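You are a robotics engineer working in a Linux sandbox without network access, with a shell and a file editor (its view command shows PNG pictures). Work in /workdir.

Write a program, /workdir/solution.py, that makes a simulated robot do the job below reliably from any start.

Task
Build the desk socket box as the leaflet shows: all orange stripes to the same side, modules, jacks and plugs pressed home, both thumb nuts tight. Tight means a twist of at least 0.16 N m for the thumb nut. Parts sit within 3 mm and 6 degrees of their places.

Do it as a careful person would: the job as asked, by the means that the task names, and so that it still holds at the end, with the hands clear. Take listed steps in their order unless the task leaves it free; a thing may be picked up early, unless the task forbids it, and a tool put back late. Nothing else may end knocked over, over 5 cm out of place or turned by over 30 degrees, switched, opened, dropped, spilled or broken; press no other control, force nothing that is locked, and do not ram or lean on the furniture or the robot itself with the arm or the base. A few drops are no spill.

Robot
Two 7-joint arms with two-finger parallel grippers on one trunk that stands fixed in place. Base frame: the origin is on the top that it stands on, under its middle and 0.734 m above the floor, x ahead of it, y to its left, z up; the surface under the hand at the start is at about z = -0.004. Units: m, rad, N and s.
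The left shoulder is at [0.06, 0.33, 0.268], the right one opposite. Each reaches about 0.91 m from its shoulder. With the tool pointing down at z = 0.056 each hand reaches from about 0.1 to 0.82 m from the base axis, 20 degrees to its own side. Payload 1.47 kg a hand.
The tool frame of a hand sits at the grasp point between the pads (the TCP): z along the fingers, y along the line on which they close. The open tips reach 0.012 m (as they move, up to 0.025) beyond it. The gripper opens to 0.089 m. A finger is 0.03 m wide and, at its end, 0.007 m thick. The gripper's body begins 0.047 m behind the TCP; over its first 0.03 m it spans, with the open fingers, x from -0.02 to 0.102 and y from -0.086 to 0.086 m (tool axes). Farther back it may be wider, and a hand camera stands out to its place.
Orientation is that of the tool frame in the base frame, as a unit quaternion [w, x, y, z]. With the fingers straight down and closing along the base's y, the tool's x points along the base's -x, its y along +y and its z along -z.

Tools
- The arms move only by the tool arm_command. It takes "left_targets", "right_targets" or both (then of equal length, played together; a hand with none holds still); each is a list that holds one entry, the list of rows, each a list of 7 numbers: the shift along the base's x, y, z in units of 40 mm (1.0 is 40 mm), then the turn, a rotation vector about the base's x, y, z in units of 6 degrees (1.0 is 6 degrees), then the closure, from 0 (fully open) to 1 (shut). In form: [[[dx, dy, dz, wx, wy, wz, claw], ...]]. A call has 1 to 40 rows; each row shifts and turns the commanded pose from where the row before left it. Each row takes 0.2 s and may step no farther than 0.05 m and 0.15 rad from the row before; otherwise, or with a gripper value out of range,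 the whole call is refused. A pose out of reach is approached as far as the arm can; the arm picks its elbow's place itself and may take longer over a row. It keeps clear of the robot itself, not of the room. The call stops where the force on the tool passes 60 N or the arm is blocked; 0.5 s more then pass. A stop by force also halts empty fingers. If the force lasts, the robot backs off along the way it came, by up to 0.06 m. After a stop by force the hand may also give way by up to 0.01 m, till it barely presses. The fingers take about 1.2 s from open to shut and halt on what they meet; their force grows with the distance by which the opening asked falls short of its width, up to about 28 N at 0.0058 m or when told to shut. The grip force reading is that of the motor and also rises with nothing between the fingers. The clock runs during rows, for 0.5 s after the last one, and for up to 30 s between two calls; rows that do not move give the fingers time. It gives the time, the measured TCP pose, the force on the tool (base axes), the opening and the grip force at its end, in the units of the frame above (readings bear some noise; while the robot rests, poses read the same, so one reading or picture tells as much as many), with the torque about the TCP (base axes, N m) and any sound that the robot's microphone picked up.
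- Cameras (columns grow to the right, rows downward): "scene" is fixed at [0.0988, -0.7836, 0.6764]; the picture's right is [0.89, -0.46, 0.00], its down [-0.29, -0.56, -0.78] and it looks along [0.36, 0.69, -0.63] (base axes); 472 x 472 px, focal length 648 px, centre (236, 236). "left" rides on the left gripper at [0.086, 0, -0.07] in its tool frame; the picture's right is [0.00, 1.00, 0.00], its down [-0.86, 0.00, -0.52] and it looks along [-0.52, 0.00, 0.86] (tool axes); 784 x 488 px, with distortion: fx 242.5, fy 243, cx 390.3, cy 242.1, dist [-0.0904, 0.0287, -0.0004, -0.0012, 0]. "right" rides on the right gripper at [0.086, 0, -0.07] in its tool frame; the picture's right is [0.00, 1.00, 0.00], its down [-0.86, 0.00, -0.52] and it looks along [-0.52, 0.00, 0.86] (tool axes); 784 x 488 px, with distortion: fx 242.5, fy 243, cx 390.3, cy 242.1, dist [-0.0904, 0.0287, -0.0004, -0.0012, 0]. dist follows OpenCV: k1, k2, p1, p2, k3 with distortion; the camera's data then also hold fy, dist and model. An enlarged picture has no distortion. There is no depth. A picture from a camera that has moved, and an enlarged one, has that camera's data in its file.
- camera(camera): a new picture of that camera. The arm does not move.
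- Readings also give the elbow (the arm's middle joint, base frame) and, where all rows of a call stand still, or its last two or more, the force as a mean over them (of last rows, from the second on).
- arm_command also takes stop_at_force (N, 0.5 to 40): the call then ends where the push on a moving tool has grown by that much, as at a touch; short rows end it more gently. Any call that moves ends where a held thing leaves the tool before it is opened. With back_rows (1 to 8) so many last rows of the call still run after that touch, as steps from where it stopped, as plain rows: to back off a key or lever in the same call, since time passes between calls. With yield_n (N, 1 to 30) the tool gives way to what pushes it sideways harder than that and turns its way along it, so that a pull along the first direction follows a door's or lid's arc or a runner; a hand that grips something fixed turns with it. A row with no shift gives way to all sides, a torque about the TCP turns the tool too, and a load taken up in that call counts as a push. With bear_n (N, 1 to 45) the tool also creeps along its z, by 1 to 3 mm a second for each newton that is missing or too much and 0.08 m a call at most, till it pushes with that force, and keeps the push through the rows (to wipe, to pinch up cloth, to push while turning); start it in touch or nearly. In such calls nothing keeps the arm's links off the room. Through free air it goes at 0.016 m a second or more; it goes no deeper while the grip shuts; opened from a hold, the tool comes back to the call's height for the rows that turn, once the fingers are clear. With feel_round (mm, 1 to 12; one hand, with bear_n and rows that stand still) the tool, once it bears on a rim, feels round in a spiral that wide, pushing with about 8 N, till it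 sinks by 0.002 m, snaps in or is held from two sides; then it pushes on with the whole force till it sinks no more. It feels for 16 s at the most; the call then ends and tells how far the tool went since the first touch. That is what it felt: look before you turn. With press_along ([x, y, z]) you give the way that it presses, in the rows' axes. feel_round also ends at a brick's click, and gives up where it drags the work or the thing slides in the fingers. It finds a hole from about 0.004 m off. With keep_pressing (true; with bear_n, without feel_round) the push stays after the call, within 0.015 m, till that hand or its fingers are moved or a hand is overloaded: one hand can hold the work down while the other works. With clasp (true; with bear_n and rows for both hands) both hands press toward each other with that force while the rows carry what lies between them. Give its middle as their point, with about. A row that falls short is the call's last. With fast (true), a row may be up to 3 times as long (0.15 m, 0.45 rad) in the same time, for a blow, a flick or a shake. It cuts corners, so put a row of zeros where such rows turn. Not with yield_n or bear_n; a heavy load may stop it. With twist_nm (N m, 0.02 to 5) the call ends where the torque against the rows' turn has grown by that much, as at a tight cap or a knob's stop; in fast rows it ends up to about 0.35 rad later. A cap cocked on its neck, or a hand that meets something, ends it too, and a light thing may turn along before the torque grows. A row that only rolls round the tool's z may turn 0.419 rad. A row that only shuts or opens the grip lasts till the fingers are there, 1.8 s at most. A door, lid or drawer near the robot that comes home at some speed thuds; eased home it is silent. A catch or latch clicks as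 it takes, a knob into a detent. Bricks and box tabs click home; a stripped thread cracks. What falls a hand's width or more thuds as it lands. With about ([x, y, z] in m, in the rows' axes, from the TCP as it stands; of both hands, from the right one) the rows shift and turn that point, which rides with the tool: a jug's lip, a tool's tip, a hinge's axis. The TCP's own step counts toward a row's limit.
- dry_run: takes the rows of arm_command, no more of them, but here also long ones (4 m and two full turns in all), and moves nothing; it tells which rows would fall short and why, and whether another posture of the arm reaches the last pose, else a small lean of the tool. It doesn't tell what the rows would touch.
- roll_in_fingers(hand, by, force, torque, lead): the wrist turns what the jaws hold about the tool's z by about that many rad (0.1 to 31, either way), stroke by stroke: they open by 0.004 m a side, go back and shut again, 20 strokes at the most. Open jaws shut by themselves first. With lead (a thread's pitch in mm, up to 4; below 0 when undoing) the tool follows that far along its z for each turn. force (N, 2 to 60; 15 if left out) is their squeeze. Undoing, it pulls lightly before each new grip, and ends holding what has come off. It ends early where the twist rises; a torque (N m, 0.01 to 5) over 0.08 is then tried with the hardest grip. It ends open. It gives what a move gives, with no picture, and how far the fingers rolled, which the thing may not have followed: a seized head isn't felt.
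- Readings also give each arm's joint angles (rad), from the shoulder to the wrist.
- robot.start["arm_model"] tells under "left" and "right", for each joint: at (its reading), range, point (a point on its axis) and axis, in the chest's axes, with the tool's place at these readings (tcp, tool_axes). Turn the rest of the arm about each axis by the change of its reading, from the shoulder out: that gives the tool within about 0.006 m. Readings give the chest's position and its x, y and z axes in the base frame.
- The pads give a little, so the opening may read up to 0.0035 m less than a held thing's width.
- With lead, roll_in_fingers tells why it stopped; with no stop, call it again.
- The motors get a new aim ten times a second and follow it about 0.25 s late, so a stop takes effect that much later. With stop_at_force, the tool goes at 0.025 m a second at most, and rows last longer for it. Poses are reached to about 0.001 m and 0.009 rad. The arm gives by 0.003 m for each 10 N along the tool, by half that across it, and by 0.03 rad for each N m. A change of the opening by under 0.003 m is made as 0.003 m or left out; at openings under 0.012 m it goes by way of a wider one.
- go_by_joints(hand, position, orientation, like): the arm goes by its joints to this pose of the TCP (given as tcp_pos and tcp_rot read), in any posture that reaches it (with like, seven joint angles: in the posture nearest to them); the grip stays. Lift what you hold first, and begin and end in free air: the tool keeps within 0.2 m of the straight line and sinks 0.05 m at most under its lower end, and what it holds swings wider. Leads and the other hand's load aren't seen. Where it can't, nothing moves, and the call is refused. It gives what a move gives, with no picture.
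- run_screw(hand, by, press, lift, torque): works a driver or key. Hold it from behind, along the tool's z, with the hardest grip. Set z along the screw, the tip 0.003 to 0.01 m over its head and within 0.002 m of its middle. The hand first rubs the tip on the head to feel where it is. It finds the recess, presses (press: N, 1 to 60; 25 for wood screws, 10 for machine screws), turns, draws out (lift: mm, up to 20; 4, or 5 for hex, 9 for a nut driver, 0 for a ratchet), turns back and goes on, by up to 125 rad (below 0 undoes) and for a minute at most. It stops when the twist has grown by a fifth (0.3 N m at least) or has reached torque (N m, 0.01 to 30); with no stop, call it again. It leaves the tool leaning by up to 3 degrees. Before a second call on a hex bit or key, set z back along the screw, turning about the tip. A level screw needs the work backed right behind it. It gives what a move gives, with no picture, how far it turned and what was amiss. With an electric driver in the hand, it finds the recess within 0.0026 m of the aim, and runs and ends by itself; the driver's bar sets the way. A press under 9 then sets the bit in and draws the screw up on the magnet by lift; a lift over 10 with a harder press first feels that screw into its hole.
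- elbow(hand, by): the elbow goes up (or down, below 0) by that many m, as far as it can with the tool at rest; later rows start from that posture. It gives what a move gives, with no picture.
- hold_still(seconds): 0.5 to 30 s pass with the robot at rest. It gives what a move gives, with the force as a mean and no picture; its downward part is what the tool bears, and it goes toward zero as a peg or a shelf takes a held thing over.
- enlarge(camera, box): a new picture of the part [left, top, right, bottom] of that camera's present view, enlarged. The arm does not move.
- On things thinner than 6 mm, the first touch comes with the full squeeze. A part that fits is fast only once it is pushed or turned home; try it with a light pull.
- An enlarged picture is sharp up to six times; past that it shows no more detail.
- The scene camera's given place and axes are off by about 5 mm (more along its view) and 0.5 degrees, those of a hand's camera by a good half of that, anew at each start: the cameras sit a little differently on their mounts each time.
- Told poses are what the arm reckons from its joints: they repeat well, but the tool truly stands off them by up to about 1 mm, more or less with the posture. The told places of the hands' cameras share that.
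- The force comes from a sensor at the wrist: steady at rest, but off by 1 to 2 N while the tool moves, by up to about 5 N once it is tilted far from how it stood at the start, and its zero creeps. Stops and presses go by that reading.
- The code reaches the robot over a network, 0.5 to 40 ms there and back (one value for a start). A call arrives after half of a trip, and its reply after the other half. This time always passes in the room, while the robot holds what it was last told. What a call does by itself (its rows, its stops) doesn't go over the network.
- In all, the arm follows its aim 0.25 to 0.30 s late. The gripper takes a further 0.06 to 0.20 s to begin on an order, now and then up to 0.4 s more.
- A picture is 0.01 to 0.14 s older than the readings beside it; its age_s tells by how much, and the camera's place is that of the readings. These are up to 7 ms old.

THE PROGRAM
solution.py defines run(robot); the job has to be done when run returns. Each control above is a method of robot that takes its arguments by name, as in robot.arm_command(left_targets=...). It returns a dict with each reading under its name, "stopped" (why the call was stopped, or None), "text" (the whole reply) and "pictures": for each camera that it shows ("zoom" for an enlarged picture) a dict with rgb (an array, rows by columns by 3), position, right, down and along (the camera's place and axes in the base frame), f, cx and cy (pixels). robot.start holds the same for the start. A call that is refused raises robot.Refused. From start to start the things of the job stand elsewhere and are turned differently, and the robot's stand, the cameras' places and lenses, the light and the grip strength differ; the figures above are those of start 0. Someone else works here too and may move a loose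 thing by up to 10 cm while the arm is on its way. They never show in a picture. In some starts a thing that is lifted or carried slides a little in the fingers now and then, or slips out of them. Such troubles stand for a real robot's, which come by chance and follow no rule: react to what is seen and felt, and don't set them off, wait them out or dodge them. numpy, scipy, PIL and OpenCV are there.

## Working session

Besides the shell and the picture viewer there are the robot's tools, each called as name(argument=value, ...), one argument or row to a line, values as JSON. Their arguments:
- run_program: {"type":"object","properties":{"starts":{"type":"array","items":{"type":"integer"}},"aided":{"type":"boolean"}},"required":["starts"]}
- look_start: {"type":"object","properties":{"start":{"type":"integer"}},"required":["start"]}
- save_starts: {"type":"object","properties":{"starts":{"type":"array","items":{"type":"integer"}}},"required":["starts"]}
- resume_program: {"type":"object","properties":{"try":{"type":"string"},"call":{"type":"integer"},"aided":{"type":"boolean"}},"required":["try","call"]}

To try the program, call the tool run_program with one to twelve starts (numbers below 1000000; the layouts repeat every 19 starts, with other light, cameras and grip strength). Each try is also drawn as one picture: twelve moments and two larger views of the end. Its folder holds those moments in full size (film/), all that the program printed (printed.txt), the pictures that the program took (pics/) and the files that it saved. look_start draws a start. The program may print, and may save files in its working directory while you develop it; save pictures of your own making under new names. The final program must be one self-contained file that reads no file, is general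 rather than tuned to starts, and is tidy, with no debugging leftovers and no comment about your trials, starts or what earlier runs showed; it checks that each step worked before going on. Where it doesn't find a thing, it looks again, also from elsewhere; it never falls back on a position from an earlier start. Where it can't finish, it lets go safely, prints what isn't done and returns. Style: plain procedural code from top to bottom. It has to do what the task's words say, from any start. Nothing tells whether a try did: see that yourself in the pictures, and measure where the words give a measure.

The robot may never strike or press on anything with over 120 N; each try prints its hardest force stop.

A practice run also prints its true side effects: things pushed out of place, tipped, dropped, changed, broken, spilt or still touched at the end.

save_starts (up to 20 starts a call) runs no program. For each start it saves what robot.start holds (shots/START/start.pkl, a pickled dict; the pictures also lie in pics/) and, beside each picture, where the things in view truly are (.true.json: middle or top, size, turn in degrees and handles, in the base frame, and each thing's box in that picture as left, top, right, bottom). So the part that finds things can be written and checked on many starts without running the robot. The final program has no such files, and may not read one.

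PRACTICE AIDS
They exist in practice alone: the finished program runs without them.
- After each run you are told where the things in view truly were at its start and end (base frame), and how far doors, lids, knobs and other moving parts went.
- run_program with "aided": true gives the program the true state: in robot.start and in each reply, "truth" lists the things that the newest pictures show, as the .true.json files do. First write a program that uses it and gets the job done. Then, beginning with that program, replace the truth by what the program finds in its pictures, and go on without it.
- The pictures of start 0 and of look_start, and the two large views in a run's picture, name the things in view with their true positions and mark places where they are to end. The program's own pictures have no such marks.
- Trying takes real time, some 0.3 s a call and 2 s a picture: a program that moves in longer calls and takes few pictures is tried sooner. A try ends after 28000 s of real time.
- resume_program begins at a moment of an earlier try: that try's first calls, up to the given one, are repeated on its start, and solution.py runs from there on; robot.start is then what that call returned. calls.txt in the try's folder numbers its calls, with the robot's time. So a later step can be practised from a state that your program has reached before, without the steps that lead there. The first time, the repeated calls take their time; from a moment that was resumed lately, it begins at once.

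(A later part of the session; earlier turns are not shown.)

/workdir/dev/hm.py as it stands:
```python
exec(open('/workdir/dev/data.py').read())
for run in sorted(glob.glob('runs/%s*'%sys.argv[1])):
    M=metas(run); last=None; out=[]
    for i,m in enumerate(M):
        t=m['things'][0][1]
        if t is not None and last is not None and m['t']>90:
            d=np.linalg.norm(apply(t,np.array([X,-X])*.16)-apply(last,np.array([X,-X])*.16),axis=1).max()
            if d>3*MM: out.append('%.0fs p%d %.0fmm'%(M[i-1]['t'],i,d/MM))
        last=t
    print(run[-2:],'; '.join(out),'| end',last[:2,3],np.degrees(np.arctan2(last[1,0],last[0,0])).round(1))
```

View /workdir/v/e1.png

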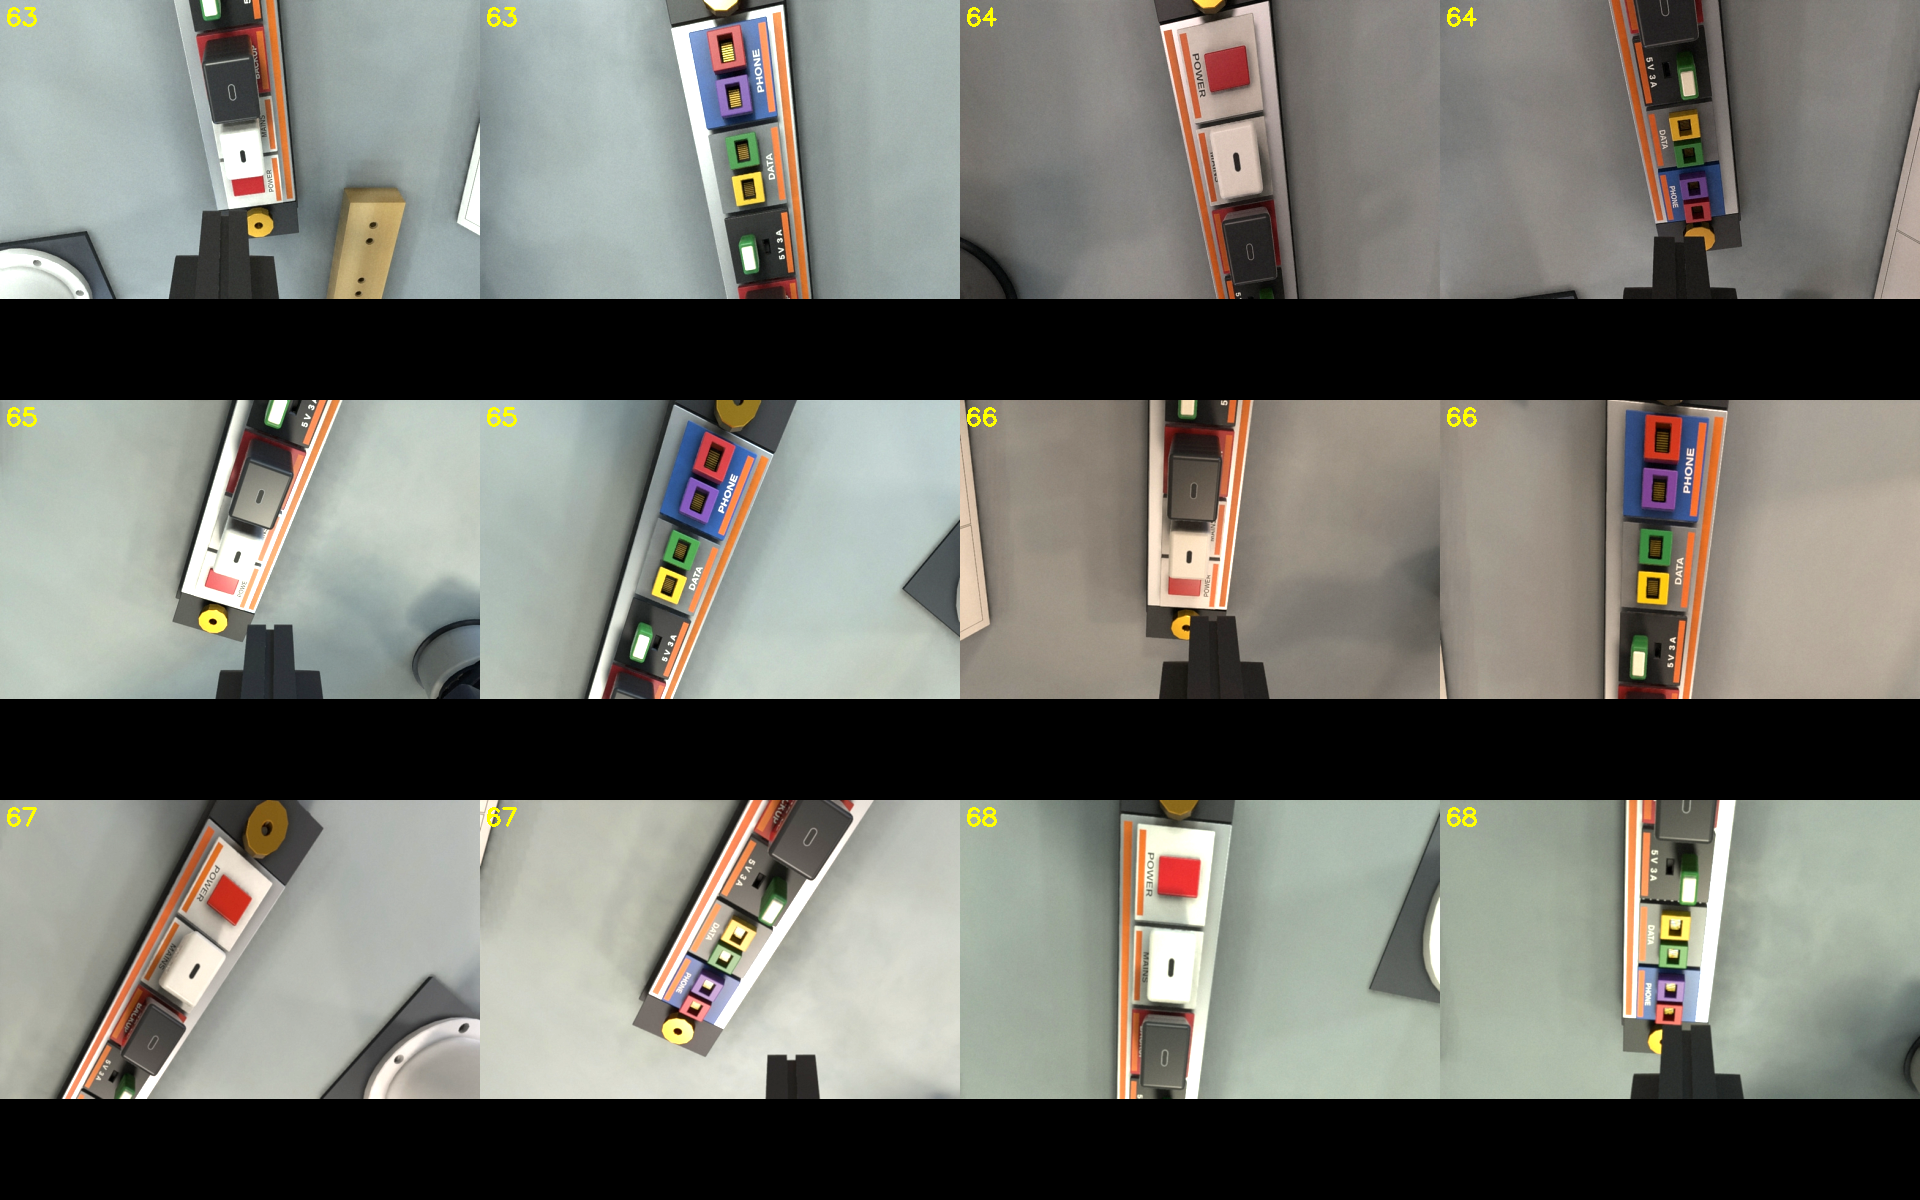

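View /workdir/v/e2.png

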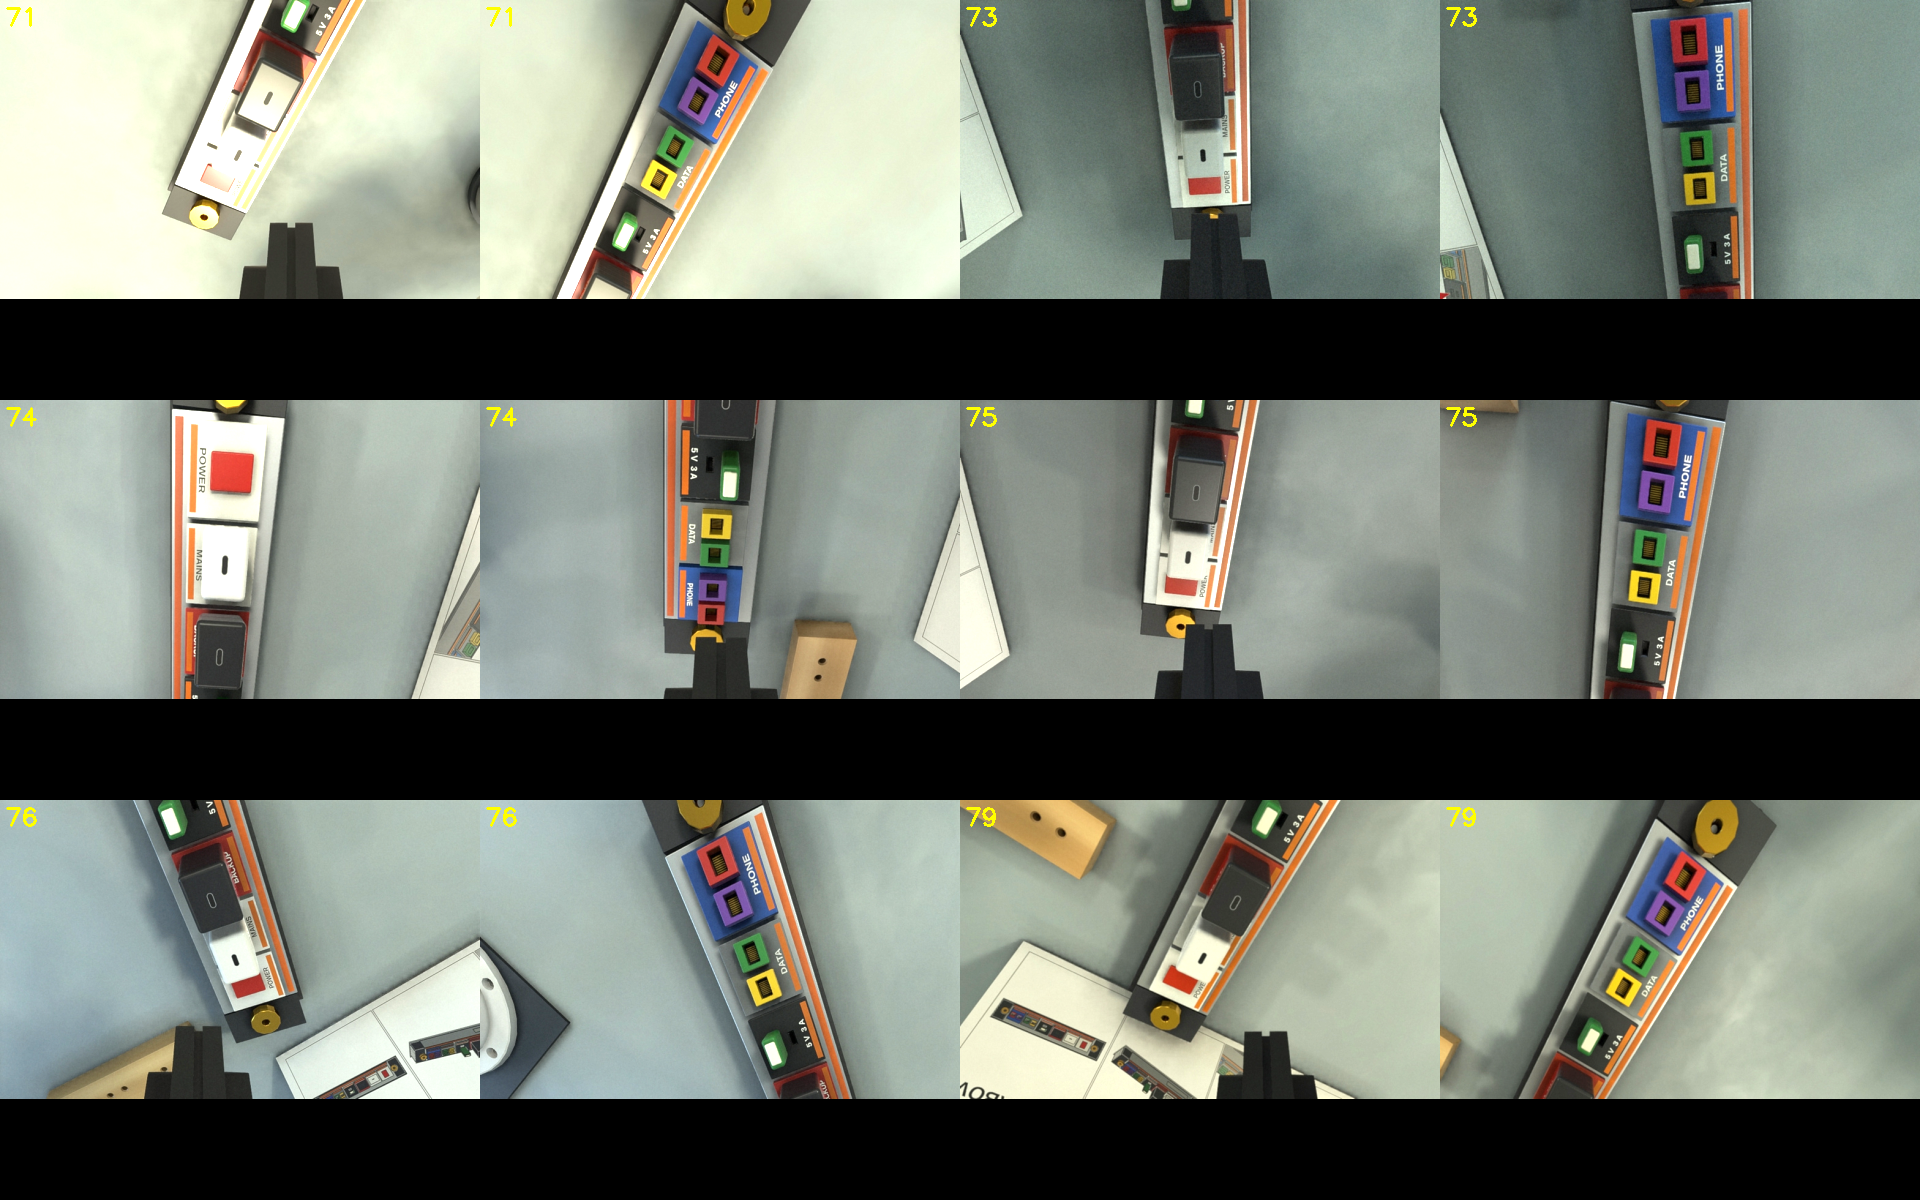

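```bash
cd /workdir && cat src/85_nuts.py; dev/I 037 nut | head -60; python3 dev/hm.py 037 2>&1 | tail -30
```

```text
# ---------------------------------------------------------------- the thumb nuts

NUT_GRIP = 4.5 * MM  # how far down a nut the finger tips take it
NUT_OPENING = 0.031
TWIST = 0.28  # N m, with a reserve over the 0.16 asked for
LEAD = 1 * MM
START_TURN = 60 * DEG


def turning_pose(cell, seat, yaw, shift, height):
    """The tool on a nut at this height over its seat, shifted along the fingers' width."""
    level_of_tool = seat[:3, 3] + Z * (max(height, 0.5 * MM) + SHAPES["thumb nut"]["hi"][2] - NUT_GRIP + tip_of(0.024))
    return cell.housing.pose @ pose(turn(Z * yaw) @ DOWN, level_of_tool) @ pose(place=X * shift)


def longest_stroke(cell, nut, seat):
    """The arm, the shift and the yaws of the longest clockwise stroke in which the hand keeps off everything."""
    yaws, found = -np.arange(0, 360, 5) * DEG, []
    for shift in (0, -9 * MM, 9 * MM):
        tools = np.array([turning_pose(cell, seat, yaw, shift, 0) for yaw in yaws])
        grasps = Record(poses=tools, widths=np.full(len(yaws), 0.024), groups=np.arange(len(yaws)))
        for arm, costs in zip(cell.arms, hold_costs(cell, nut, pose()[None], grasps, NUT_OPENING - 0.024, 1 * MM)[0]):
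            for first, yaw in enumerate(yaws):
                free = np.roll(costs, -first)[:49]
                steps = (np.logical_and.accumulate(free < 3).sum() - 1) // 6 * 6
                found += [(steps - free[:steps + 1].mean() - 200 * abs(shift), arm, shift, yaw + yaws[:steps + 1])] * bool(steps > 0)
    if not found:
        raise Setback("there is no room to turn the nut")
    return max(found, key=lambda stroke: stroke[0])[1:]


def nut_height(cell, arm, nut, seat):
    """Sees how high the nut stands on its stud."""
    view = look_at_seat(cell, arm, seat, nut)
    home = cell.housing.pose @ seat
    guesses = [home @ pose(turn(Z * yaw * DEG), Z * height * MM) for yaw in (0, 10, 20) for height in (1, 5)]
    t, share = max((fit_pose(view, nut.shape, guess, (1 * MM, 1 * MM, 3 * MM, 0, 0, 6 * DEG), (0.2 * MM, 0.2 * MM, 0.01, 0, 0, 0.3)) for guess in guesses), key=lambda fit: fit[1])
    log("nut seen", share, (inverse(home) @ t)[:3, 3] / MM, turn_between(home, t)[2] / DEG % 30)  # dev
    if share < 0.45:
        lose(nut)
        raise Setback("the nut isn't on its stud")
    nut.pose = t
    return t[2, 3] - home[2, 3]


def start_nut(cell, arm, seat):
    """Sets the held nut on its stud and turns it under a light push; tells whether it then stands a pull."""
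    unloaded = arm.force
    glide(cell, arm, *[over_seat(cell, arm, seat, height) for height in (10 * MM, 2 * MM)], stride=1.3 * MM, stop_at_force=5)
    log("nut touch", (inverse(cell.housing.pose @ seat) @ arm.tool @ arm.in_hand)[:3, 3] / MM, arm.force - unloaded)  # dev
    if not 4.3 * MM < height_over(cell, arm, seat) < 10 * MM:
        view_of(cell, arm, around(arm.held.shape, arm.tool @ arm.in_hand, 20 * MM))  # dev
        return False
    axis = (arm.tool @ arm.in_hand)[:3, 3]
    glide(cell, arm, *[nudged(arm.tool, np.r_[0, 0, -3 * MM, 0, 0, -angle], axis) for angle in np.linspace(0, START_TURN, 8)], stride=1.6 * MM)
    nudge(cell, arm, Z * 6 * MM, 1.6 * MM)
    pull = unloaded[2] - arm.force[2]
    log("nut pull", pull, (inverse(cell.housing.pose @ seat) @ arm.tool @ arm.in_hand)[:3, 3] / MM)  # dev
    nudge(cell, arm, -Z * 3 * MM, 1.6 * MM)
    return pull > 2


def tighten(cell, nut):
    """Screws a started nut down stroke by stroke, till it has twice stood up to the full twist."""
    seat = nut.seat
    arm, shift, yaws = longest_stroke(cell, nut, seat)
    log("strokes", arm.hand, shift, yaws[[0, -1]] / DEG)  # dev
    reach(cell, arm, turning_pose(cell, seat, yaws[0], shift, 0.02), NUT_OPENING)
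    height, stands, unseen = 0.0, 0, np.inf
    for _ in range(int(10 * 2 * np.pi / np.ptp(yaws))):
        if unseen > 6 or stands:
            height, unseen = nut_height(cell, arm, nut, seat), 0.0
        if stands == 2:
            break
        poses = [turning_pose(cell, seat, yaw, shift, height - LEAD * (yaws[0] - yaw) / (2 * np.pi)) for yaw in np.arange(yaws[0], yaws[-1] - DEG, -7.5 * DEG)]
        if off_by(arm.tool, poses[0]) > 1.5 * MM:
            glide(cell, arm, poses[0], stride=4 * MM, stop_at_force=6)
        set_opening(cell, arm, 0)
        stopped = glide(cell, arm, *poses[1:], twist_nm=TWIST)["stopped"]
        done = int(np.argmin([off_by(arm.tool, t) for t in poses]))
        log("stroke", done * 7.5, bool(stopped), height / MM, arm.force, arm.moment[2], arm.width / MM, DEV["reply"][arm.hand + "_grip_force"], (arm.tool[:3, 3] - poses[done][:3, 3]) / MM)  # dev
        stands = (stands * (done < 5) + 1) * bool(stopped)
        height, unseen = height - LEAD * done / 48, unseen + done * 7.5 * DEG
        set_opening(cell, arm, NUT_OPENING)
        back = [turning_pose(cell, seat, yaw, shift, height) for yaw in np.linspace(yaws[0] - done * 7.5 * DEG, yaws[0], done // 3 + 2)[1:]]
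        command(cell, arm, rows_through(arm.tool, back, arm.opening, 0.045, 0.44), fast=True)
    log("tightened", stands, height / MM)  # dev
    rise(cell, arm, 0.03)
    nut.home = stands == 2 and height < 1.2 * MM
    if not nut.home:
        raise Setback("the nut isn't tight")
63 90s p17 43mm | end [ 0.317 -0.082] 88.9
64 74s p15 105mm; 803s p107 8mm | end [ 0.28  -0.019] -91.3
65  | end [ 0.298 -0.11 ] -79.7
66 836s p118 9mm; 837s p120 7mm; 880s p125 3mm; 901s p126 5mm; 1104s p142 5mm; 1294s p149 3mm; 1387s p152 3mm | end [ 0.303 -0.095] -84.0
67  | end [ 0.34  -0.216] 88.6
68  | end [ 0.3   -0.179] 94.6
71 172s p31 177mm; 979s p136 4mm; 1555s p175 4mm | end [ 0.27  -0.013] -87.8
73 609s p84 4mm; 1513s p167 4mm; 1559s p172 6mm | end [ 0.318 -0.082] -75.7
74 747s p112 3mm; 1411s p165 3mm | end [0.295 0.052] -103.0
75  | end [ 0.355 -0.163] -87.7
76 138s p26 113mm; 179s p34 37mm; 192s p35 96mm; 195s p36 96mm | end [ 0.288 -0.132] 160.7
79 878s p122 5mm; 942s p134 4mm; 1086s p142 7mm; 1197s p161 188mm; 1244s p166 33mm; 1295s p175 156mm; 1339s p179 36mm; 1348s p180 11mm; 1361s p181 52mm; 1726s p204 34mm | end [0.341 0.065] 170.2
```

```bash
cd /workdir && cat src/80_handle.py
```

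```text
# ---------------------------------------------------------------- picking up and putting down

def around(shape, t, margin):
    return apply(t, corners(shape["lo"] - margin, shape["hi"] + margin))


def descend(cell, arm, target, force, slowly=6 * MM):
    """Moves the tool over the target and down to it, the last bit slowly, or till it touches something."""
    over = shifted(target, Z * max(arm.tool[2, 3] - target[2, 3] - 2 * MM, 0))
    near = shifted(target, Z * min(slowly, over[2, 3] - target[2, 3]))
    rows = rows_through(arm.tool, [over, near], arm.opening, 5 * MM) + rows_through(near, [target], arm.opening, 1.5 * MM)
    return command(cell, arm, rows, stop_at_force=force)


def rise(cell, arm, height):
    return glide(cell, arm, shifted(arm.tool, Z * min(height, 6 * MM)), shifted(arm.tool, Z * height), stride=0.015)


def nearest_alike(part, t, wanted):
    """Pose t, or one in which the part looks the same, nearest to the wanted pose."""
    return min(alike(part, t), key=lambda other: off_by(other, wanted))


def closest_fit(cell, view, part):
    """The pose of a part in a close picture; it may lie on another face than it seemed, or lean on something."""
    t = rated_fit(view, part.shape, settled(cell, part.shape, part.pose), (3 * MM, 3 * MM, 1 * MM, 0, 0, 5 * DEG))[1]
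    rating, _, t = best_turned(view, [part.name], t, 0.5)
    if rating < 0.78:
        better, tumbled = best_tumbled(cell, view, part.name, t, 0.5)
        if better * odds(part.name, tumbled) > rating * odds(part.name, t) + 0.05:
            rating, t = better, tumbled
    better, leaning = rated_fit(view, part.shape, t, (3 * MM, 3 * MM, 3 * MM, 8 * DEG, 8 * DEG, 5 * DEG), 0.5)
    return leaning if better > rating + 0.2 and bottom_of(part.shape, leaning) > cell.desk - 3 * MM else t


def of_like_paint(view, part, t):
    """Those of a part's name and its family's whose paints agree with the picture about best."""
    names = [part.name] + [name for family in (MODULES, JACKS) if part.name in family for name in family if name != part.name]
    agreed = [max(in_sight(view, SHAPES[name], spun(part.shape, t, quarters))[1] for quarters in range(4)) for name in names]
    return [name for name, agreement in zip(names, agreed) if agreement > max(agreed) - 0.13]


def inspect(cell, arm, part):
    """Looks closely at a part on the desk and at its surroundings; it has to be there, and be what it seemed."""
    middle = centre_of(part)
    take_in(cell, view_of(cell, arm, middle + corners((-0.07, -0.07, 0), (0.07, 0.07, 0))))
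    if part.pose is None or np.linalg.norm(centre_of(part) - middle) > 0.02:
        raise Setback("the %s isn't where it was" % part.name)
    view = view_of(cell, arm, around(part.shape, part.pose, 8 * MM))
    judge_paints(cell, view, part)
    t = closest_fit(cell, view, part)
    rating, name, t = best_turned(view, of_like_paint(view, part, t), t, 0.5)
    log("inspect", part.name, "->", name, rating, rating, rating, (t[:3, 3] - part.pose[:3, 3]) / MM, turn_between(part.pose, t) / DEG)  # dev
    if name != part.name or rating < 0.8 * SURE:
        lose(part)
        for other in cell.parts:
            if other.name == name and not other.seated and rating > SURE:
                other.pose, other.rating = t, rating
        raise Setback("the %s isn't what it seemed" % part.name)
    part.pose, part.rating = t, rating


def look_at_load(cell, arm, least=0.4):
    """Finds how the held part sits in the fingers; it counts as having slid only where that fits the picture much better."""
    part, middle = arm.held, apply(arm.in_hand, arm.held.shape["middle"])
    view = view_of(cell, arm, around(part.shape, arm.tool @ arm.in_hand, 8 * MM))
    view["camera"] = arm.camera
    set_screens(view, [(np.eye(4), box) for box in hand_screens(arm.width)])
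    span = np.array([4 * MM, 0.8 * MM, 4 * MM, 1.5 * DEG, 6 * DEG, 1.5 * DEG])
    t, share = fit_pose(view, part.shape, arm.in_hand, 0.3 * span, (0.15 * MM, 0.1 * MM, 0.15 * MM, 0.2 * DEG, 0.2 * DEG, 0.1 * DEG))
    shifts = [(0, 0), (0, 7), (-6, 3), (6, 3)] + [(0, -7), (0, 14), (0, 21), (-7, 11), (7, 11)] * (share < 0.5)
    slides = [np.array([x * MM, 0, z * MM, 0, angle * DEG, 0]) for x, z in shifts for angle in (-11, 0, 11)]
    slid, better = max((fit_pose(view, part.shape, nudged(arm.in_hand, slide, middle), span, 0.4 * span) for slide in slides),
                       key=lambda fit: fit[1] - 3 * off_by(fit[0], t))
    log("load", part.name, share, (apply(t, part.shape["middle"]) - middle) / MM, turn_between(arm.in_hand, t) / DEG, "or", better, (apply(slid, part.shape["middle"]) - middle) / MM, turn_between(arm.in_hand, slid)[1] / DEG)  # dev
    if better > share + 0.15 + 3 * off_by(slid, t):
        log("SLID")  # dev
        t, share = slid, better
    if share < least:
        raise Setback("can't see how the %s sits in the fingers" % part.name)
    arm.in_hand = nearest_alike(part, t, arm.in_hand)


def pick(cell, part, move):
    """Takes a part from the desk by the planned grasp."""
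    arm, tool = move.arm, move.start @ move.grasp
    lowest = heights(tool[None], np.array([move.width]))[0]
    reach(cell, arm, shifted(tool, Z * (max(top_of(part.shape, part.pose) + 0.012, cell.desk + 0.048) - lowest)), move.width + SPARE)
    inspect(cell, arm, part)
    start = nearest_alike(part, part.pose, move.start)
    tool = start @ move.grasp
    if off_by(start, move.start) > 0.035 or hand_gaps(tool[None], move.width + SPARE, obstacles(cell, part))[0] < -1 * MM:
        raise Setback("the %s needs another grasp" % part.name)
    arrived(arm, descend(cell, arm, tool, 6), tool, 3.5 * MM)
    set_opening(cell, arm, 0)
    log("gripped", part.name, arm.width / MM, "of", move.width / MM, "off", (arm.tool[:3, 3] - tool[:3, 3]) / MM, turn_between(tool, arm.tool) / DEG, arm.force, DEV["reply"][arm.hand + "_grip_force"])  # dev
    if not -4.5 * MM < arm.width - move.width < 1.5 * MM:
        lose(part)
        raise Setback("the fingers missed the %s" % part.name)
    arm.held, arm.in_hand, arm.grip_width = part, inverse(arm.tool) @ start, arm.width
    arm.in_hand = nudged(arm.in_hand, np.r_[0, -apply(arm.in_hand, move.grasp[:3, 3])[1], 0, np.cross(arm.in_hand[:3, :3] @ move.grasp[:3, 1], Y)], np.zeros(3))
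    lose(part)
    if rise(cell, arm, 0.05)["stopped"]:
        raise Setback("the %s didn't come up" % part.name)
    look_at_load(cell, arm)


def let_go(cell, arm, spare):
    """Opens the fingers by a little and draws them up off the part, which stays as it is."""
    part = arm.held
    part.pose, part.rating, arm.held = arm.tool @ arm.in_hand, SURE, None
    set_opening(cell, arm, min(arm.width + 1.5 * MM + spare, WIDEST))
    rise(cell, arm, max(top_of(part.shape, part.pose) + 0.012 - heights(arm.tool[None], np.array([arm.width]))[0], 0.012))


def put_down(cell, arm, spot):
    """Sets the held part down on the desk in this pose."""
    part = arm.held
    reach(cell, arm, shifted(spot, Z * 0.05) @ inverse(arm.in_hand))
    look_at_load(cell, arm, least=0)
    take_in(cell, view_of(cell, arm, apply(spot, part.shape["middle"]) + corners((-0.06, -0.06, 0), (0.06, 0.06, 0))))
    tool, boxes = spot @ inverse(arm.in_hand), solids(cell)
    if min(hand_gaps(tool[None], arm.width + SPARE, boxes)[0], load_gaps(tool[None], part.shape, arm.in_hand, boxes)[0]) < -1 * MM:
        raise Setback("there is no room to put the %s down" % part.name)
    for force in (3, 5):
        if arm.tool[2, 3] > tool[2, 3] + 3 * MM:
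            descend(cell, arm, shifted(tool, -Z * 3 * MM), force, 7 * MM)
    log("put down", part.name, (arm.tool[2, 3] - tool[2, 3]) / MM, arm.force)  # dev
    if arm.tool[2, 3] > tool[2, 3] + 0.021:
        raise Setback("something lies where the %s was to be put down" % part.name)
    let_go(cell, arm, SPARE)
    part.pose = shifted(part.pose, Z * (cell.desk - bottom_of(part.shape, part.pose)))


# ---------------------------------------------------------------- seating and pressing

FIRMEST = 47  # N, more than any push fit takes


def look_at_seat(cell, arm, seat, *ignore):
    """Fixes the housing's pose from a close picture of what is round a seat."""
    housing, middle = cell.housing, seat[:3, 3] * (1, 1, 0) + Z * 0.05
    at_end = abs(middle[0]) > 0.15
    view = view_of(cell, arm, apply(housing.pose, middle + corners((-0.04, -0.036, -0.05 * at_end), (0.04, 0.036, 0))))
    screen_off(cell, view, housing)
    shape, guess = dict(assembly(cell, *ignore), middle=middle, spacing=2.5 * MM), shifted(housing.pose, Z * (cell.desk - housing.pose[2, 3]))
    span, sigma = (5 * MM, 5 * MM, 0.7 * MM, 0, 0, 1.5 * DEG), (4 * MM, 4 * MM, 0.4 * MM, 0, 0, 1 * DEG)
    t, share = fit_pose(view, shape, guess, span, sigma)
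    for step in SPREAD[1:25] * (0.012, 0.012, 0, 0, 0, 3 * DEG) if share < 0.7 else []:
        other, better = fit_pose(view, shape, nudged(guess, step, apply(guess, middle)), span, sigma)
        if better > share + 0.03:
            t, share = other, better
    log("seat seen", share, (apply(t, middle) - apply(guess, middle)) / MM, turn_between(housing.pose, t)[2] / DEG)  # dev
    if share < 0.4:
        raise Setback("the housing isn't where it was")
    move_housing(cell, t)
    return view


def over_seat(cell, arm, seat, height):
    """The pose of the tool that holds its part this high over the seat."""
    return shifted(cell.housing.pose @ seat, Z * height) @ inverse(arm.in_hand)


def height_over(cell, arm, seat):
    return (arm.tool @ arm.in_hand)[2, 3] - (cell.housing.pose @ seat)[2, 3]


def line_up(cell, arm, seat):
    """Brings the held part just over where it enters, checking both by sight."""
    entry = arm.held.kind.entry
    reach(cell, arm, over_seat(cell, arm, seat, entry + 0.014))
    for _ in range(3):
        look_at_load(cell, arm)
        look_at_seat(cell, arm, seat)
        if off_by(arm.tool, over_seat(cell, arm, seat, entry + 0.014)) < 3.5 * MM:
            break
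        travel(cell, arm, over_seat(cell, arm, seat, entry + 0.014))
    room = hand_gaps(over_seat(cell, arm, seat, arm.held.kind.proud)[None], arm.width + 3 * MM, obstacles(cell))[0]
    if room < -1.5 * MM:
        raise Setback("the %s sits badly in the fingers" % arm.held.name)
    glide(cell, arm, *[over_seat(cell, arm, seat, entry + height) for height in (9 * MM, 3.5 * MM)], stride=2 * MM, stop_at_force=8)


def insert(cell, arm, seat):
    """Lowers the held part into its seat, feeling for the hole where it meets a rim; tells whether it may be let go."""
    kind, unloaded = arm.held.kind, arm.force
    log("lined up", (inverse(cell.housing.pose @ seat) @ arm.tool @ arm.in_hand)[:3, 3] / MM, turn_between(cell.housing.pose @ seat, arm.tool @ arm.in_hand) / DEG, "lean", np.arccos(-arm.tool[2, 2]) / DEG)  # dev
    stages = [(0, kind.entry + 1.5 * MM), (0, kind.entry - 4 * MM), (0, kind.proud)]
    if arm.held.name == "end cap":  # drawn outward against its stud, it gets past the housing's edge
        stages[2:2] = [(2 * MM, kind.entry - 6 * MM), (2 * MM, kind.entry - 13 * MM)]
    glide(cell, arm, *[over_seat(cell, arm, seat @ pose(place=X * out), height) for out, height in stages], stride=1.6 * MM, stop_at_force=12)
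    log("inserted", (inverse(cell.housing.pose @ seat) @ arm.tool @ arm.in_hand)[:3, 3] / MM, arm.force)  # dev
    for force in (14, 20, 26):
        height = height_over(cell, arm, seat)
        if height < kind.guided:
            break
        if force > 14 and height > 0.78 * kind.entry:
            stay(cell, arm, 3, bear_n=10, feel_round=3, press_along=[0, 0, -1])
            log("felt", (inverse(cell.housing.pose @ seat) @ arm.tool @ arm.in_hand)[:3, 3] / MM, arm.force)  # dev
        else:
            nudge(cell, arm, Z * (kind.proud - height - 0.4 * MM * (force - 10)), 1.6 * MM, stop_at_force=force)
            log("pushed", (inverse(cell.housing.pose @ seat) @ arm.tool @ arm.in_hand)[:3, 3] / MM, arm.force)  # dev
    if height_over(cell, arm, seat) > kind.guided:
        return False
    if arm.held.name == "stick light":  # it is too slim to stand under a finger tip
        push_till_snap(cell, arm, unloaded)
    return True


def press_poses(part):
    """Poses of the tool whose finger tips stand on a point of a part's top; on the switch they stand either side of the rocker."""
    width, yaws = (0.028, (90, 270)) if part.name == "switch module" else (0.0, range(0, 360, 30))
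    stances = [(0, 0), (0, -6), (0, 6)] + [(lean, -12.5 * np.sign(lean)) for lean in (-40, -30, -20, -10, 10, 20, 30)]
    found = [(pose(turn(Z * yaw * DEG) @ DOWN @ turn(Y * lean * DEG), Z * 3.5 * MM) @ pose(place=(-x * MM, 0, 3.5 * MM - tip_of(width))),
              width, 0.01 * x ** 2 + 0.5 * (yaw % 90 > 0)) for yaw in yaws for lean, x in stances]
    poses, widths, flaws = map(np.array, zip(*found))
    return Record(poses=poses, widths=widths, flaws=flaws, groups=np.arange(len(poses)))


def plan_press(cell, part, tops):
    """The arm, the tool's pose and the opening that best press on a part's top, which may go on through some more poses."""
    presses = press_poses(part)
    costs = hold_costs(cell, part, tops, presses, 0, 2 * MM).max(0) + presses.flaws + part.setbacks * cell.dice.random(len(presses.poses))
    costs += [[3 * off_by(arm.tool, tops[0] @ t) for t in presses.poses] for arm in cell.arms]
    side, best = np.unravel_index(np.argmin(costs), costs.shape)
    if np.isinf(costs[side, best]):
        raise Setback("found no way to press the %s" % part.name)
    return cell.arms[side], tops[0] @ presses.poses[best], presses.widths[best]


def push_till_snap(cell, arm, unloaded):
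    """Pushes down, harder and harder till a snap is heard or the force is spent, and eases off.
    The arm gives outward under the load, so it is steered back all the while."""
    start, pushed, snaps = arm.tool[:3, 3], np.zeros(3), cell.heard.count("snap")
    inward = unit((arm.shoulder - start) * (1, 1, 0))
    for _ in range(12):
        force = arm.force - unloaded
        if force[2] > FIRMEST or cell.heard.count("snap") > snaps or arm.tool[2, 3] < start[2] - 0.018:
            break
        step = (start - arm.tool[:3, 3] + force * 0.5 * MM) * (1, 1, 0) + (0.2 * inward - Z) * 4.5 * MM
        if arm.opening:  # loaded fingers are left as they stand
            arm.opening = arm.width
        pushed = (pushed + step) * (not nudge(cell, arm, step, 1.3 * MM)["stopped"])
        log("pressed", (arm.tool[:3, 3] - start) / MM, arm.force - unloaded, arm.width / MM, pushed / MM, pushed @ inward / MM)  # dev
    nudge(cell, arm, Z * 4 * MM * (not arm.held) + Z * (arm.tool[2, 3] - start[2]) - pushed, 6 * MM)


def press(cell, part):
    """Presses a part home with the finger tips, and then feels that it has stayed down."""
    top = part.shape["boxes"][part.kind.grip, 1, 2] if part.name in MODULES else part.shape["hi"][2]
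    arm, tool, opening = plan_press(cell, part, shifted(cell.housing.pose @ part.seat, Z * top)[None])
    reach(cell, arm, shifted(tool, Z * (part.kind.entry + 4 * MM)), opening)
    unloaded = arm.force
    for pushes in range(4):
        descend(cell, arm, shifted(tool, -Z * 6 * MM), 4, 0.016)
        proud = arm.tool[2, 3] - tool[2, 3]
        log("press touch", (arm.tool[:3, 3] - tool[:3, 3]) / MM, arm.force - unloaded)  # dev
        part.home = -3 * MM < proud < 2.2 * MM if "snap" in cell.heard else pushes > 1 and abs(proud) < 1 * MM
        if part.home or proud < -3 * MM or pushes == 3:
            break
        push_till_snap(cell, arm, unloaded)
    rise(cell, arm, 0.02)
    if proud < -3 * MM:
        lose(part)
    if not part.home:
        raise Setback("the %s isn't home" % part.name)
```

```bash
cd /workdir && cat src/87_room.py; dev/T 037_start79 1040 1400 170 2>&1 | head -120
```

```text
# ---------------------------------------------------------------- making room

def loose_parts(cell):
    return [part for part in cell.parts if part.pose is not None and not part.seated]


def drag_out(cell, part):
    """Sets the finger tips lightly on a part that they can't get round, and draws it toward the open."""
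    inspect(cell, go_and_look(cell, centre_of(part), 0.24), part)
    middle, shifts = centre_of(part), np.array([turn(Z * bearing) @ X * 0.035 for bearing in np.arange(0, 360, 15) * DEG])
    ways = np.array([shifted(part.pose, shift * share) for shift in shifts for share in (0.2, 0.5, 1)])
    room = load_gaps(ways, part.shape, np.eye(4), obstacles(cell, part)).reshape(len(shifts), -1).sum(1)
    shift = shifts[np.argmax(room - 0.1 * np.linalg.norm(middle + shifts - (0.35, 0, 0), axis=1))]
    top = pose(turn(Z * np.arctan2(part.pose[1, 0], part.pose[0, 0])), (*middle[:2], top_of(part.shape, part.pose)))
    arm, tool, opening = plan_press(cell, part, np.array([top, shifted(top, shift)]))
    reach(cell, arm, shifted(tool, Z * 0.04), opening)
    if descend(cell, arm, shifted(tool, -Z * 8 * MM), 3, 0.012)["stopped"]:
        nudge(cell, arm, shift, 2 * MM, bear_n=2.5, press_along=[0, 0, -1])
        log("dragged", part.name, shift, (arm.tool[:3, 3] - tool[:3, 3]) / MM, arm.force)  # dev
        part.pose = shifted(part.pose, (arm.tool[:3, 3] - tool[:3, 3]) * (1, 1, 0))
    rise(cell, arm, 0.06)
    inspect(cell, arm, part)


def move_aside(cell, part):
    try:
        move = plan_move(cell, part, [])
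    except Setback:
        drag_out(cell, part)
        raise
    pick(cell, part, move)
    put_down(cell, move.arm, spot_for_load(cell, move.arm))


def movable_parts(cell):
    """The loose parts that lie on the desk."""
    return [part for part in loose_parts(cell) if bottom_of(part.shape, part.pose) < cell.desk + 6 * MM]


def clear_round(cell, place, *keep):
    """Moves one of the parts nearest to a hemmed-in place aside."""
    apart = {part: np.linalg.norm(centre_of(part) - place) for part in movable_parts(cell) if part not in keep}
    if min(apart.values(), default=1) < 0.13:
        move_aside(cell, min(apart, key=lambda part: apart[part] * cell.dice.uniform(1, 1.5)))


def make_room(cell, part, seats):
    """Tries one of the things that may help where a part can't be carried to its seat."""
    if np.isinf(seat_costs(cell, part, seats, grasps_of(part)).min()):
        clear_round(cell, seats[0, :3, 3], part)
    elif part.setbacks % 2:
        clear_round(cell, centre_of(part), part)
    else:
        drag_out(cell, part)


def clear_seat(cell, part, seat):
    """Moves aside what reaches into the room that a part is to take."""
    room = [(cell.housing.pose @ seat, box, 0) for box in part.shape["boxes"]]
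    for other in loose_parts(cell):
        if other is not part and other.pose is not None and load_gaps(other.pose[None], other.shape, np.eye(4), room)[0] < 4 * MM:
            move_aside(cell, other)


def cramped(cell, poses):
    """By how much the housing, at each of some poses, is too near the robot for an upright hand to work at ease."""
    spine = spread_over(poses, np.linspace(-STUD, STUD, 7)[:, None] * X * MM)
    posts = [(arm.shoulder, 0.26) for arm in cell.arms] + [(np.zeros(3), 0.16)]
    return np.max([radius - np.linalg.norm((spine - post)[..., :2], axis=2).min(1) for post, radius in posts], 0)


def plan_slide(cell):
    """The shortest slide that takes the housing into the open: the poses on its way, and the parts that lie in it."""
    start = cell.housing.pose
    steps = np.array([(x, y, 0, 0, 0, yaw) for x, y, _ in grid((-0.17, -0.17, 0), (0.17, 0.17, 0), 0.02) for yaw in np.arange(-24, 25, 6) * DEG])
    ways = np.array([[nudged(start, step * share, start[:3, 3]) for share in np.linspace(0, 1, 6)] for step in steps])
    ends = spread_over(ways[:, -1], np.array([-0.186 * X, 0.186 * X]))[..., :2]
    good = (cramped(cell, ways[:, -1]) < -5 * MM) & ((ends > (0.05, -0.5)) & (ends < (0.52, 0.4))).all((1, 2))
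    steps, ways = steps[good], ways[good]
    balls = np.array([(x, 0, 10, 40) for x in np.linspace(-150, 150, 11)] + [(x, y, 5, 12) for x in (-176, 176) for y in (-28, 28)]) * MM

    def meets(boxes):
        gap = gaps(ways.reshape(-1, 4, 4), balls[:, :3], balls[:, 3], boxes).reshape(len(ways), -1)
        return gap[:, 1:].min(1) < np.minimum(gap[:, 0], 8 * MM)

    movable = movable_parts(cell)
    blocked = np.array([meets([(part.pose, box, 0) for box in part.shape["boxes"]]) for part in movable]).reshape(len(movable), len(ways))
    costs = np.linalg.norm(steps * (1, 1, 0, 0, 0, 0.15), axis=1) + 0.05 * blocked.sum(0)
    costs[meets(solids(cell, cell.housing, *cell.parts))] = np.inf
    if not np.isfinite(costs).any():
        raise Setback("found no better place for the housing")
    best = np.argmin(costs)
    log("slide", steps[best], [part.name for part, hit in zip(movable, blocked[:, best]) if hit])  # dev
    return ways[best], [part for part, hit in zip(movable, blocked[:, best]) if hit]


def slide_housing(cell):
    """Takes the housing by its sides and, bearing its weight, slides it clear of the robot's feet."""
    housing, width = cell.housing, 0.066
    poses, in_the_way = plan_slide(cell)
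    cell.reserved = [(t, housing.shape["boxes"][0], 0.015) for t in poses]
    for part in in_the_way:
        move_aside(cell, part)
    cell.reserved = []
    found = [pose(turn(Z * yaw) @ DOWN @ turn(Y * lean * DEG), (x * MM, 0, 0.03)) @ pose(place=-Z * tip_of(width))
             for yaw in (0, np.pi) for lean in (-30, -15, 0, 15) for x in range(-96, 97, 24)]
    grasps = Record(poses=np.array(found), widths=np.full(len(found), width), groups=np.arange(len(found)))
    costs = hold_costs(cell, housing, poses, grasps).max(0) + 15 * np.abs(grasps.poses[:, 0, 3])
    costs[:, hand_gaps(grasps.poses, width, [(part.seat, box, 0) for part in seated_parts(cell) for box in part.shape["boxes"]]) < 3 * MM] = np.inf
    side, best = np.unravel_index(np.argmin(costs), costs.shape)
    if np.isinf(costs[side, best]):
        clear_round(cell, centre_of(housing))
        raise Setback("found no hold on the housing")
    arm, tools = cell.arms[side], poses @ grasps.poses[best]
    reach(cell, arm, shifted(tools[0], Z * 0.05), width + SPARE)
    housing.rating = SURE
    look_at_seat(cell, arm, grasps.poses[best])
    if off_by(housing.pose, poses[0]) > 5 * MM:
        raise Setback("the housing isn't where it was")
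    arrived(arm, descend(cell, arm, tools[0], 6), tools[0])
    set_opening(cell, arm, 0)
    glide(cell, arm, *shifted(tools, Z * 4 * MM), tools[-1], stride=4 * MM, stop_at_force=25)
    log("slid", arm.width, arm.force, off_by(arm.tool, tools[-1]))  # dev
    move_housing(cell, arm.tool @ inverse(grasps.poses[best]))
    set_opening(cell, arm, width + SPARE)
    rise(cell, arm, 0.05)
1042.0 stroke 240.0 False 2.47 [0. -0.5 -1.7] -0.01 24.8 28.1 [0.80 -0.27 0.85]
1046.6 seat seen 0.73 [0.49 0.35 0.51] -0.21 {p140}
1046.6 nut seen 0.89 [-0.11 -0.15 1.75] 3.92
1056.7 stroke 240.0 False 1.75 [-0.3 -0.5 -1.5] -0.01 23.5 27.9 [-0.48 -0.22 0.22]
1070.7 stroke 240.0 False 1.09 [0.3 1.4 -3.4] -0.03 24.8 27.8 [-0.38 0.67 -0.18]
1075.3 seat seen 0.71 [-0.12 -0.64 0.46] -0.04 {p141}
1075.3 nut seen 0.88 [-0.15 -0.13 0.46] 2.10
1082.9 >> stopped in row 28: the torque grew by the amount asked
1082.9 stroke 202.5 True 0.46 [0.4 0.1 -1.4] -0.17 23.5 28.2 [0.54 -0.28 -0.13]
1086.5 seat seen 0.73 [-0.18 0.34 0.56] -1.20 {p142}
1086.5 nut seen 0.79 [-0.14 -0.10 -0.01] 6.88
1092.8 >> stopped in row 15: the torque grew by the amount asked
1092.8 stroke 97.5 True -0.01 [0.3 0.5 -1.4] 0.04 24.4 28.7 [-0.37 0.47 0.15]
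1095.5 seat seen 0.13 [-8.90 -15.12 0.35] 1.28 {p143}
1095.5 SETBACK the housing isn't where it was
1103.1 housing [354.73 237.29 -8.86] [-0.01 0.01 -105.09] 0.05 {p144}
1108.2 housing [330.39 140.74 -7.29] [-0.00 0.03 -103.45] 0.06 {p145}
1111.7 housing [355.11 236.79 -3.24] [0.00 -0.01 -103.79] 0.06 {p146}
1115.2 housing [354.69 237.36 -4.20] [0.01 0.03 -104.81] 0.06 {p147}
1115.2 SETBACK the housing isn't where it seemed to be
1118.8 search ['housing'] [0.321 0.105 0.009]
1123.5 housing [205.16 246.37 -5.65] [0.04 -0.34 -172.67] 0.84 {p148,149}
1126.6 housing [205.08 246.20 -5.49] [0.05 -0.37 -172.70] 0.85 {p150}
1126.6 search ['stick light'] [0.291 0.045 0.009]
1132.3 search ['stick light'] [0.321 -0.345 0.009] {p151}
1141.2 search ['stick light'] [0.41 0.375 0.009] {p152}
1146.4 search ['stick light'] [0.38 -0.615 0.009] {p153}
1152.5 search ['stick light'] [0.143 -0.165 0.009] {p154}
1156.4 search ['stick light'] [0.173 0.465 0.009] {p155}
1162.4 search ['stick light'] [0.646 0.435 0.009] {p156}
1171.2 search ['stick light'] [0.114 -0.645 0.009] {p157}
1177.5 search ['stick light'] [0.528 0.705 0.009] {p158}
1182.4 search ['stick light'] [0.143 0.675 0.009] {p159}
1188.3 FOUND [('housing', 1.0), ('leaflet', 0.0), ('stand', 0.5), ('switch module', 0.5), ('white socket module', 0.5), ('red socket module', 0.5), ('charging module', 0. {p160}
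1192.9 slide [0.1 -0.08 0. 0. 0. 0.41] []
1196.8 seat seen 0.95 [-0.32 0.29 -0.54] 0.14 {p161}
1208.9 slid 0.06 [0.6 0.7 -7.] 0.00
1213.9 housing [304.43 165.41 -5.43] [-0.06 0.21 -148.87] 0.89 {p162}
1217.3 housing [304.99 165.21 -5.47] [0.18 -0.31 -148.86] 0.86 {p163}
1217.3 search ['stick light'] [0.291 -0.045 0.01]
1225.1 FOUND [('housing', 1.0), ('leaflet', 0.0), ('stand', 0.95), ('switch module', 0.5), ('white socket module', 0.5), ('red socket module', 0.5), ('charging module', 0 {p164}
1233.0 ===== thumb nut
1233.0 strokes left 0 [-255. -495.]
1236.7 seat seen 0.82 [-0.50 0.31 -0.50] -0.06 {p165}
1236.7 nut seen 0.89 [-0.17 -0.23 0.23] 22.95
1241.8 >> stopped in row 6: the torque grew by the amount asked
1241.8 stroke 30.0 True 0.23 [0.3 -0.2 -1.1] -0.21 23.9 28.1 [-0.17 -0.72 -0.01]
1244.0 seat seen 0.78 [-0.55 -0.19 -0.24] -5.90 {p166}
1244.0 nut seen 0.86 [0.04 -0.20 0.15] 23.06
1253.8 >> stopped in row 14: the torque grew by the amount asked
1253.8 stroke 90.0 True 0.15 [1.2 -0.7 -1.3] 0.04 24.4 28.0 [1.28 -0.53 0.22]
1256.8 seat seen 0.13 [3.24 -0.48 0.41] -0.22 {p167}
1256.8 SETBACK the housing isn't where it was
1265.0 housing [400.96 237.50 -4.99] [-0.03 0.01 -157.38] 0.10 {p168}
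1268.4 housing [298.58 181.64 -5.12] [0.02 0.05 -155.74] 0.10 {p169}
1272.3 housing [385.48 231.48 -6.65] [-0.00 -0.00 -156.59] 0.12 {p170}
1275.7 housing [385.58 234.72 -7.56] [-0.12 -0.02 -156.73] 0.11 {p171}
1275.7 SETBACK the housing isn't where it seemed to be
1279.2 search ['housing'] [0.291 0.165 0.01]
1282.5 housing [285.17 242.64 -5.76] [0.34 -0.41 -178.5] 0.89 {p172,173}
1286.3 housing [285.12 242.41 -5.66] [0.35 -0.43 -178.49] 0.86 {p174}
1286.3 FOUND [('housing', 1.0), ('leaflet', 0.0), ('stand', 0.95), ('switch module', 0.5), ('white socket module', 0.5), ('red socket module', 0.5), ('charging module', 0
1291.0 slide [0.04 -0.08 0. 0. 0. 0.41] []
1295.1 seat seen 0.95 [-0.61 0.55 -0.06] 0.05 {p175}
1306.4 slid 0.06 [-0.9 1.2 -0.3] 0.00
1310.3 housing [325.43 161.61 -5.61] [0.21 -0.44 -154.35] 0.86 {p176}
1310.3 housing [325.56 161.32 -5.77] [0.26 -0.43 -154.34] 0.86 {p177}
1310.3 FOUND [('housing', 1.0), ('leaflet', 0.0), ('stand', 0.95), ('switch module', 0.5), ('white socket module', 0.5), ('red socket module', 0.5), ('charging module', 0
1319.8 ===== thumb nut
1319.8 strokes right 0 [-185. -425.]
1331.8 seat seen 0.72 [-0.89 0.48 0.52] -0.17 {p178}
1331.8 nut seen 0.92 [0.23 -0.12 0.18] 23.30
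1336.7 >> stopped in row 5: the torque grew by the amount asked
1336.7 stroke 30.0 True 0.18 [0.9 1.3 0.3] -0.22 23.9 27.3 [-0.67 0.58 -0.30]
1338.6 seat seen 0.74 [-0.11 0.54 0.38] -6.45 {p179}
1338.6 nut seen 0.83 [0.21 -0.02 -0.20] 25.60
1345.7 >> stopped in row 5: the torque grew by the amount asked
1345.7 stroke 22.5 True -0.20 [0.4 0.9 0.4] -0.18 23.5 28.3 [-0.25 0.03 -0.06]
1347.6 seat seen 0.74 [-0.46 0.83 0.55] -1.80 {p180}
1347.6 nut seen 0.82 [0.23 -0.05 -0.12] 24.28
1347.6 tightened 2 -0.12
1351.6 slide [0. -0.02 0. 0. 0. 0.20] []
1361.4 seat seen 0.92 [0.68 -0.37 -0.00] 0.12 {p181}
1369.2 slid 0.06 [0.4 0. -11.3] 0.00
1373.0 housing [315.79 164.05 -5.75] [0.01 0.05 -150.80] 0.86 {p182}
1376.2 housing [315.83 164.00 -5.94] [-0.00 -0.08 -150.79] 0.85 {p183}
1376.2 FOUND [('housing', 1.0), ('leaflet', 0.0), ('stand', 0.95), ('switch module', 0.5), ('white socket module', 0.5), ('red socket module', 0.5), ('charging module', 0
1382.2 ===== thumb nut
1382.2 plan thumb nut 4.11 direct 4.11 here 1.44 there 2.22
1391.3 inspect thumb nut -> thumb nut 0.95 0.95 0.95 [-0.14 -0.03 0.66] [0.03 -0.44 -0.10] {p184,185}
1397.8 gripped thumb nut 24.8 of 24.2 off [-0.25 -0.85 -0.56] [-0.26 -0.24 0.16] [0.6 -0.1 0.6] 28.0
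1399.2 load thumb nut 0.85 [0.48 -0.02 0.46] [-0.01 0.01 0.00] or 0.85 [0.17 -0.00 0.90] 0.07 {p186}
```

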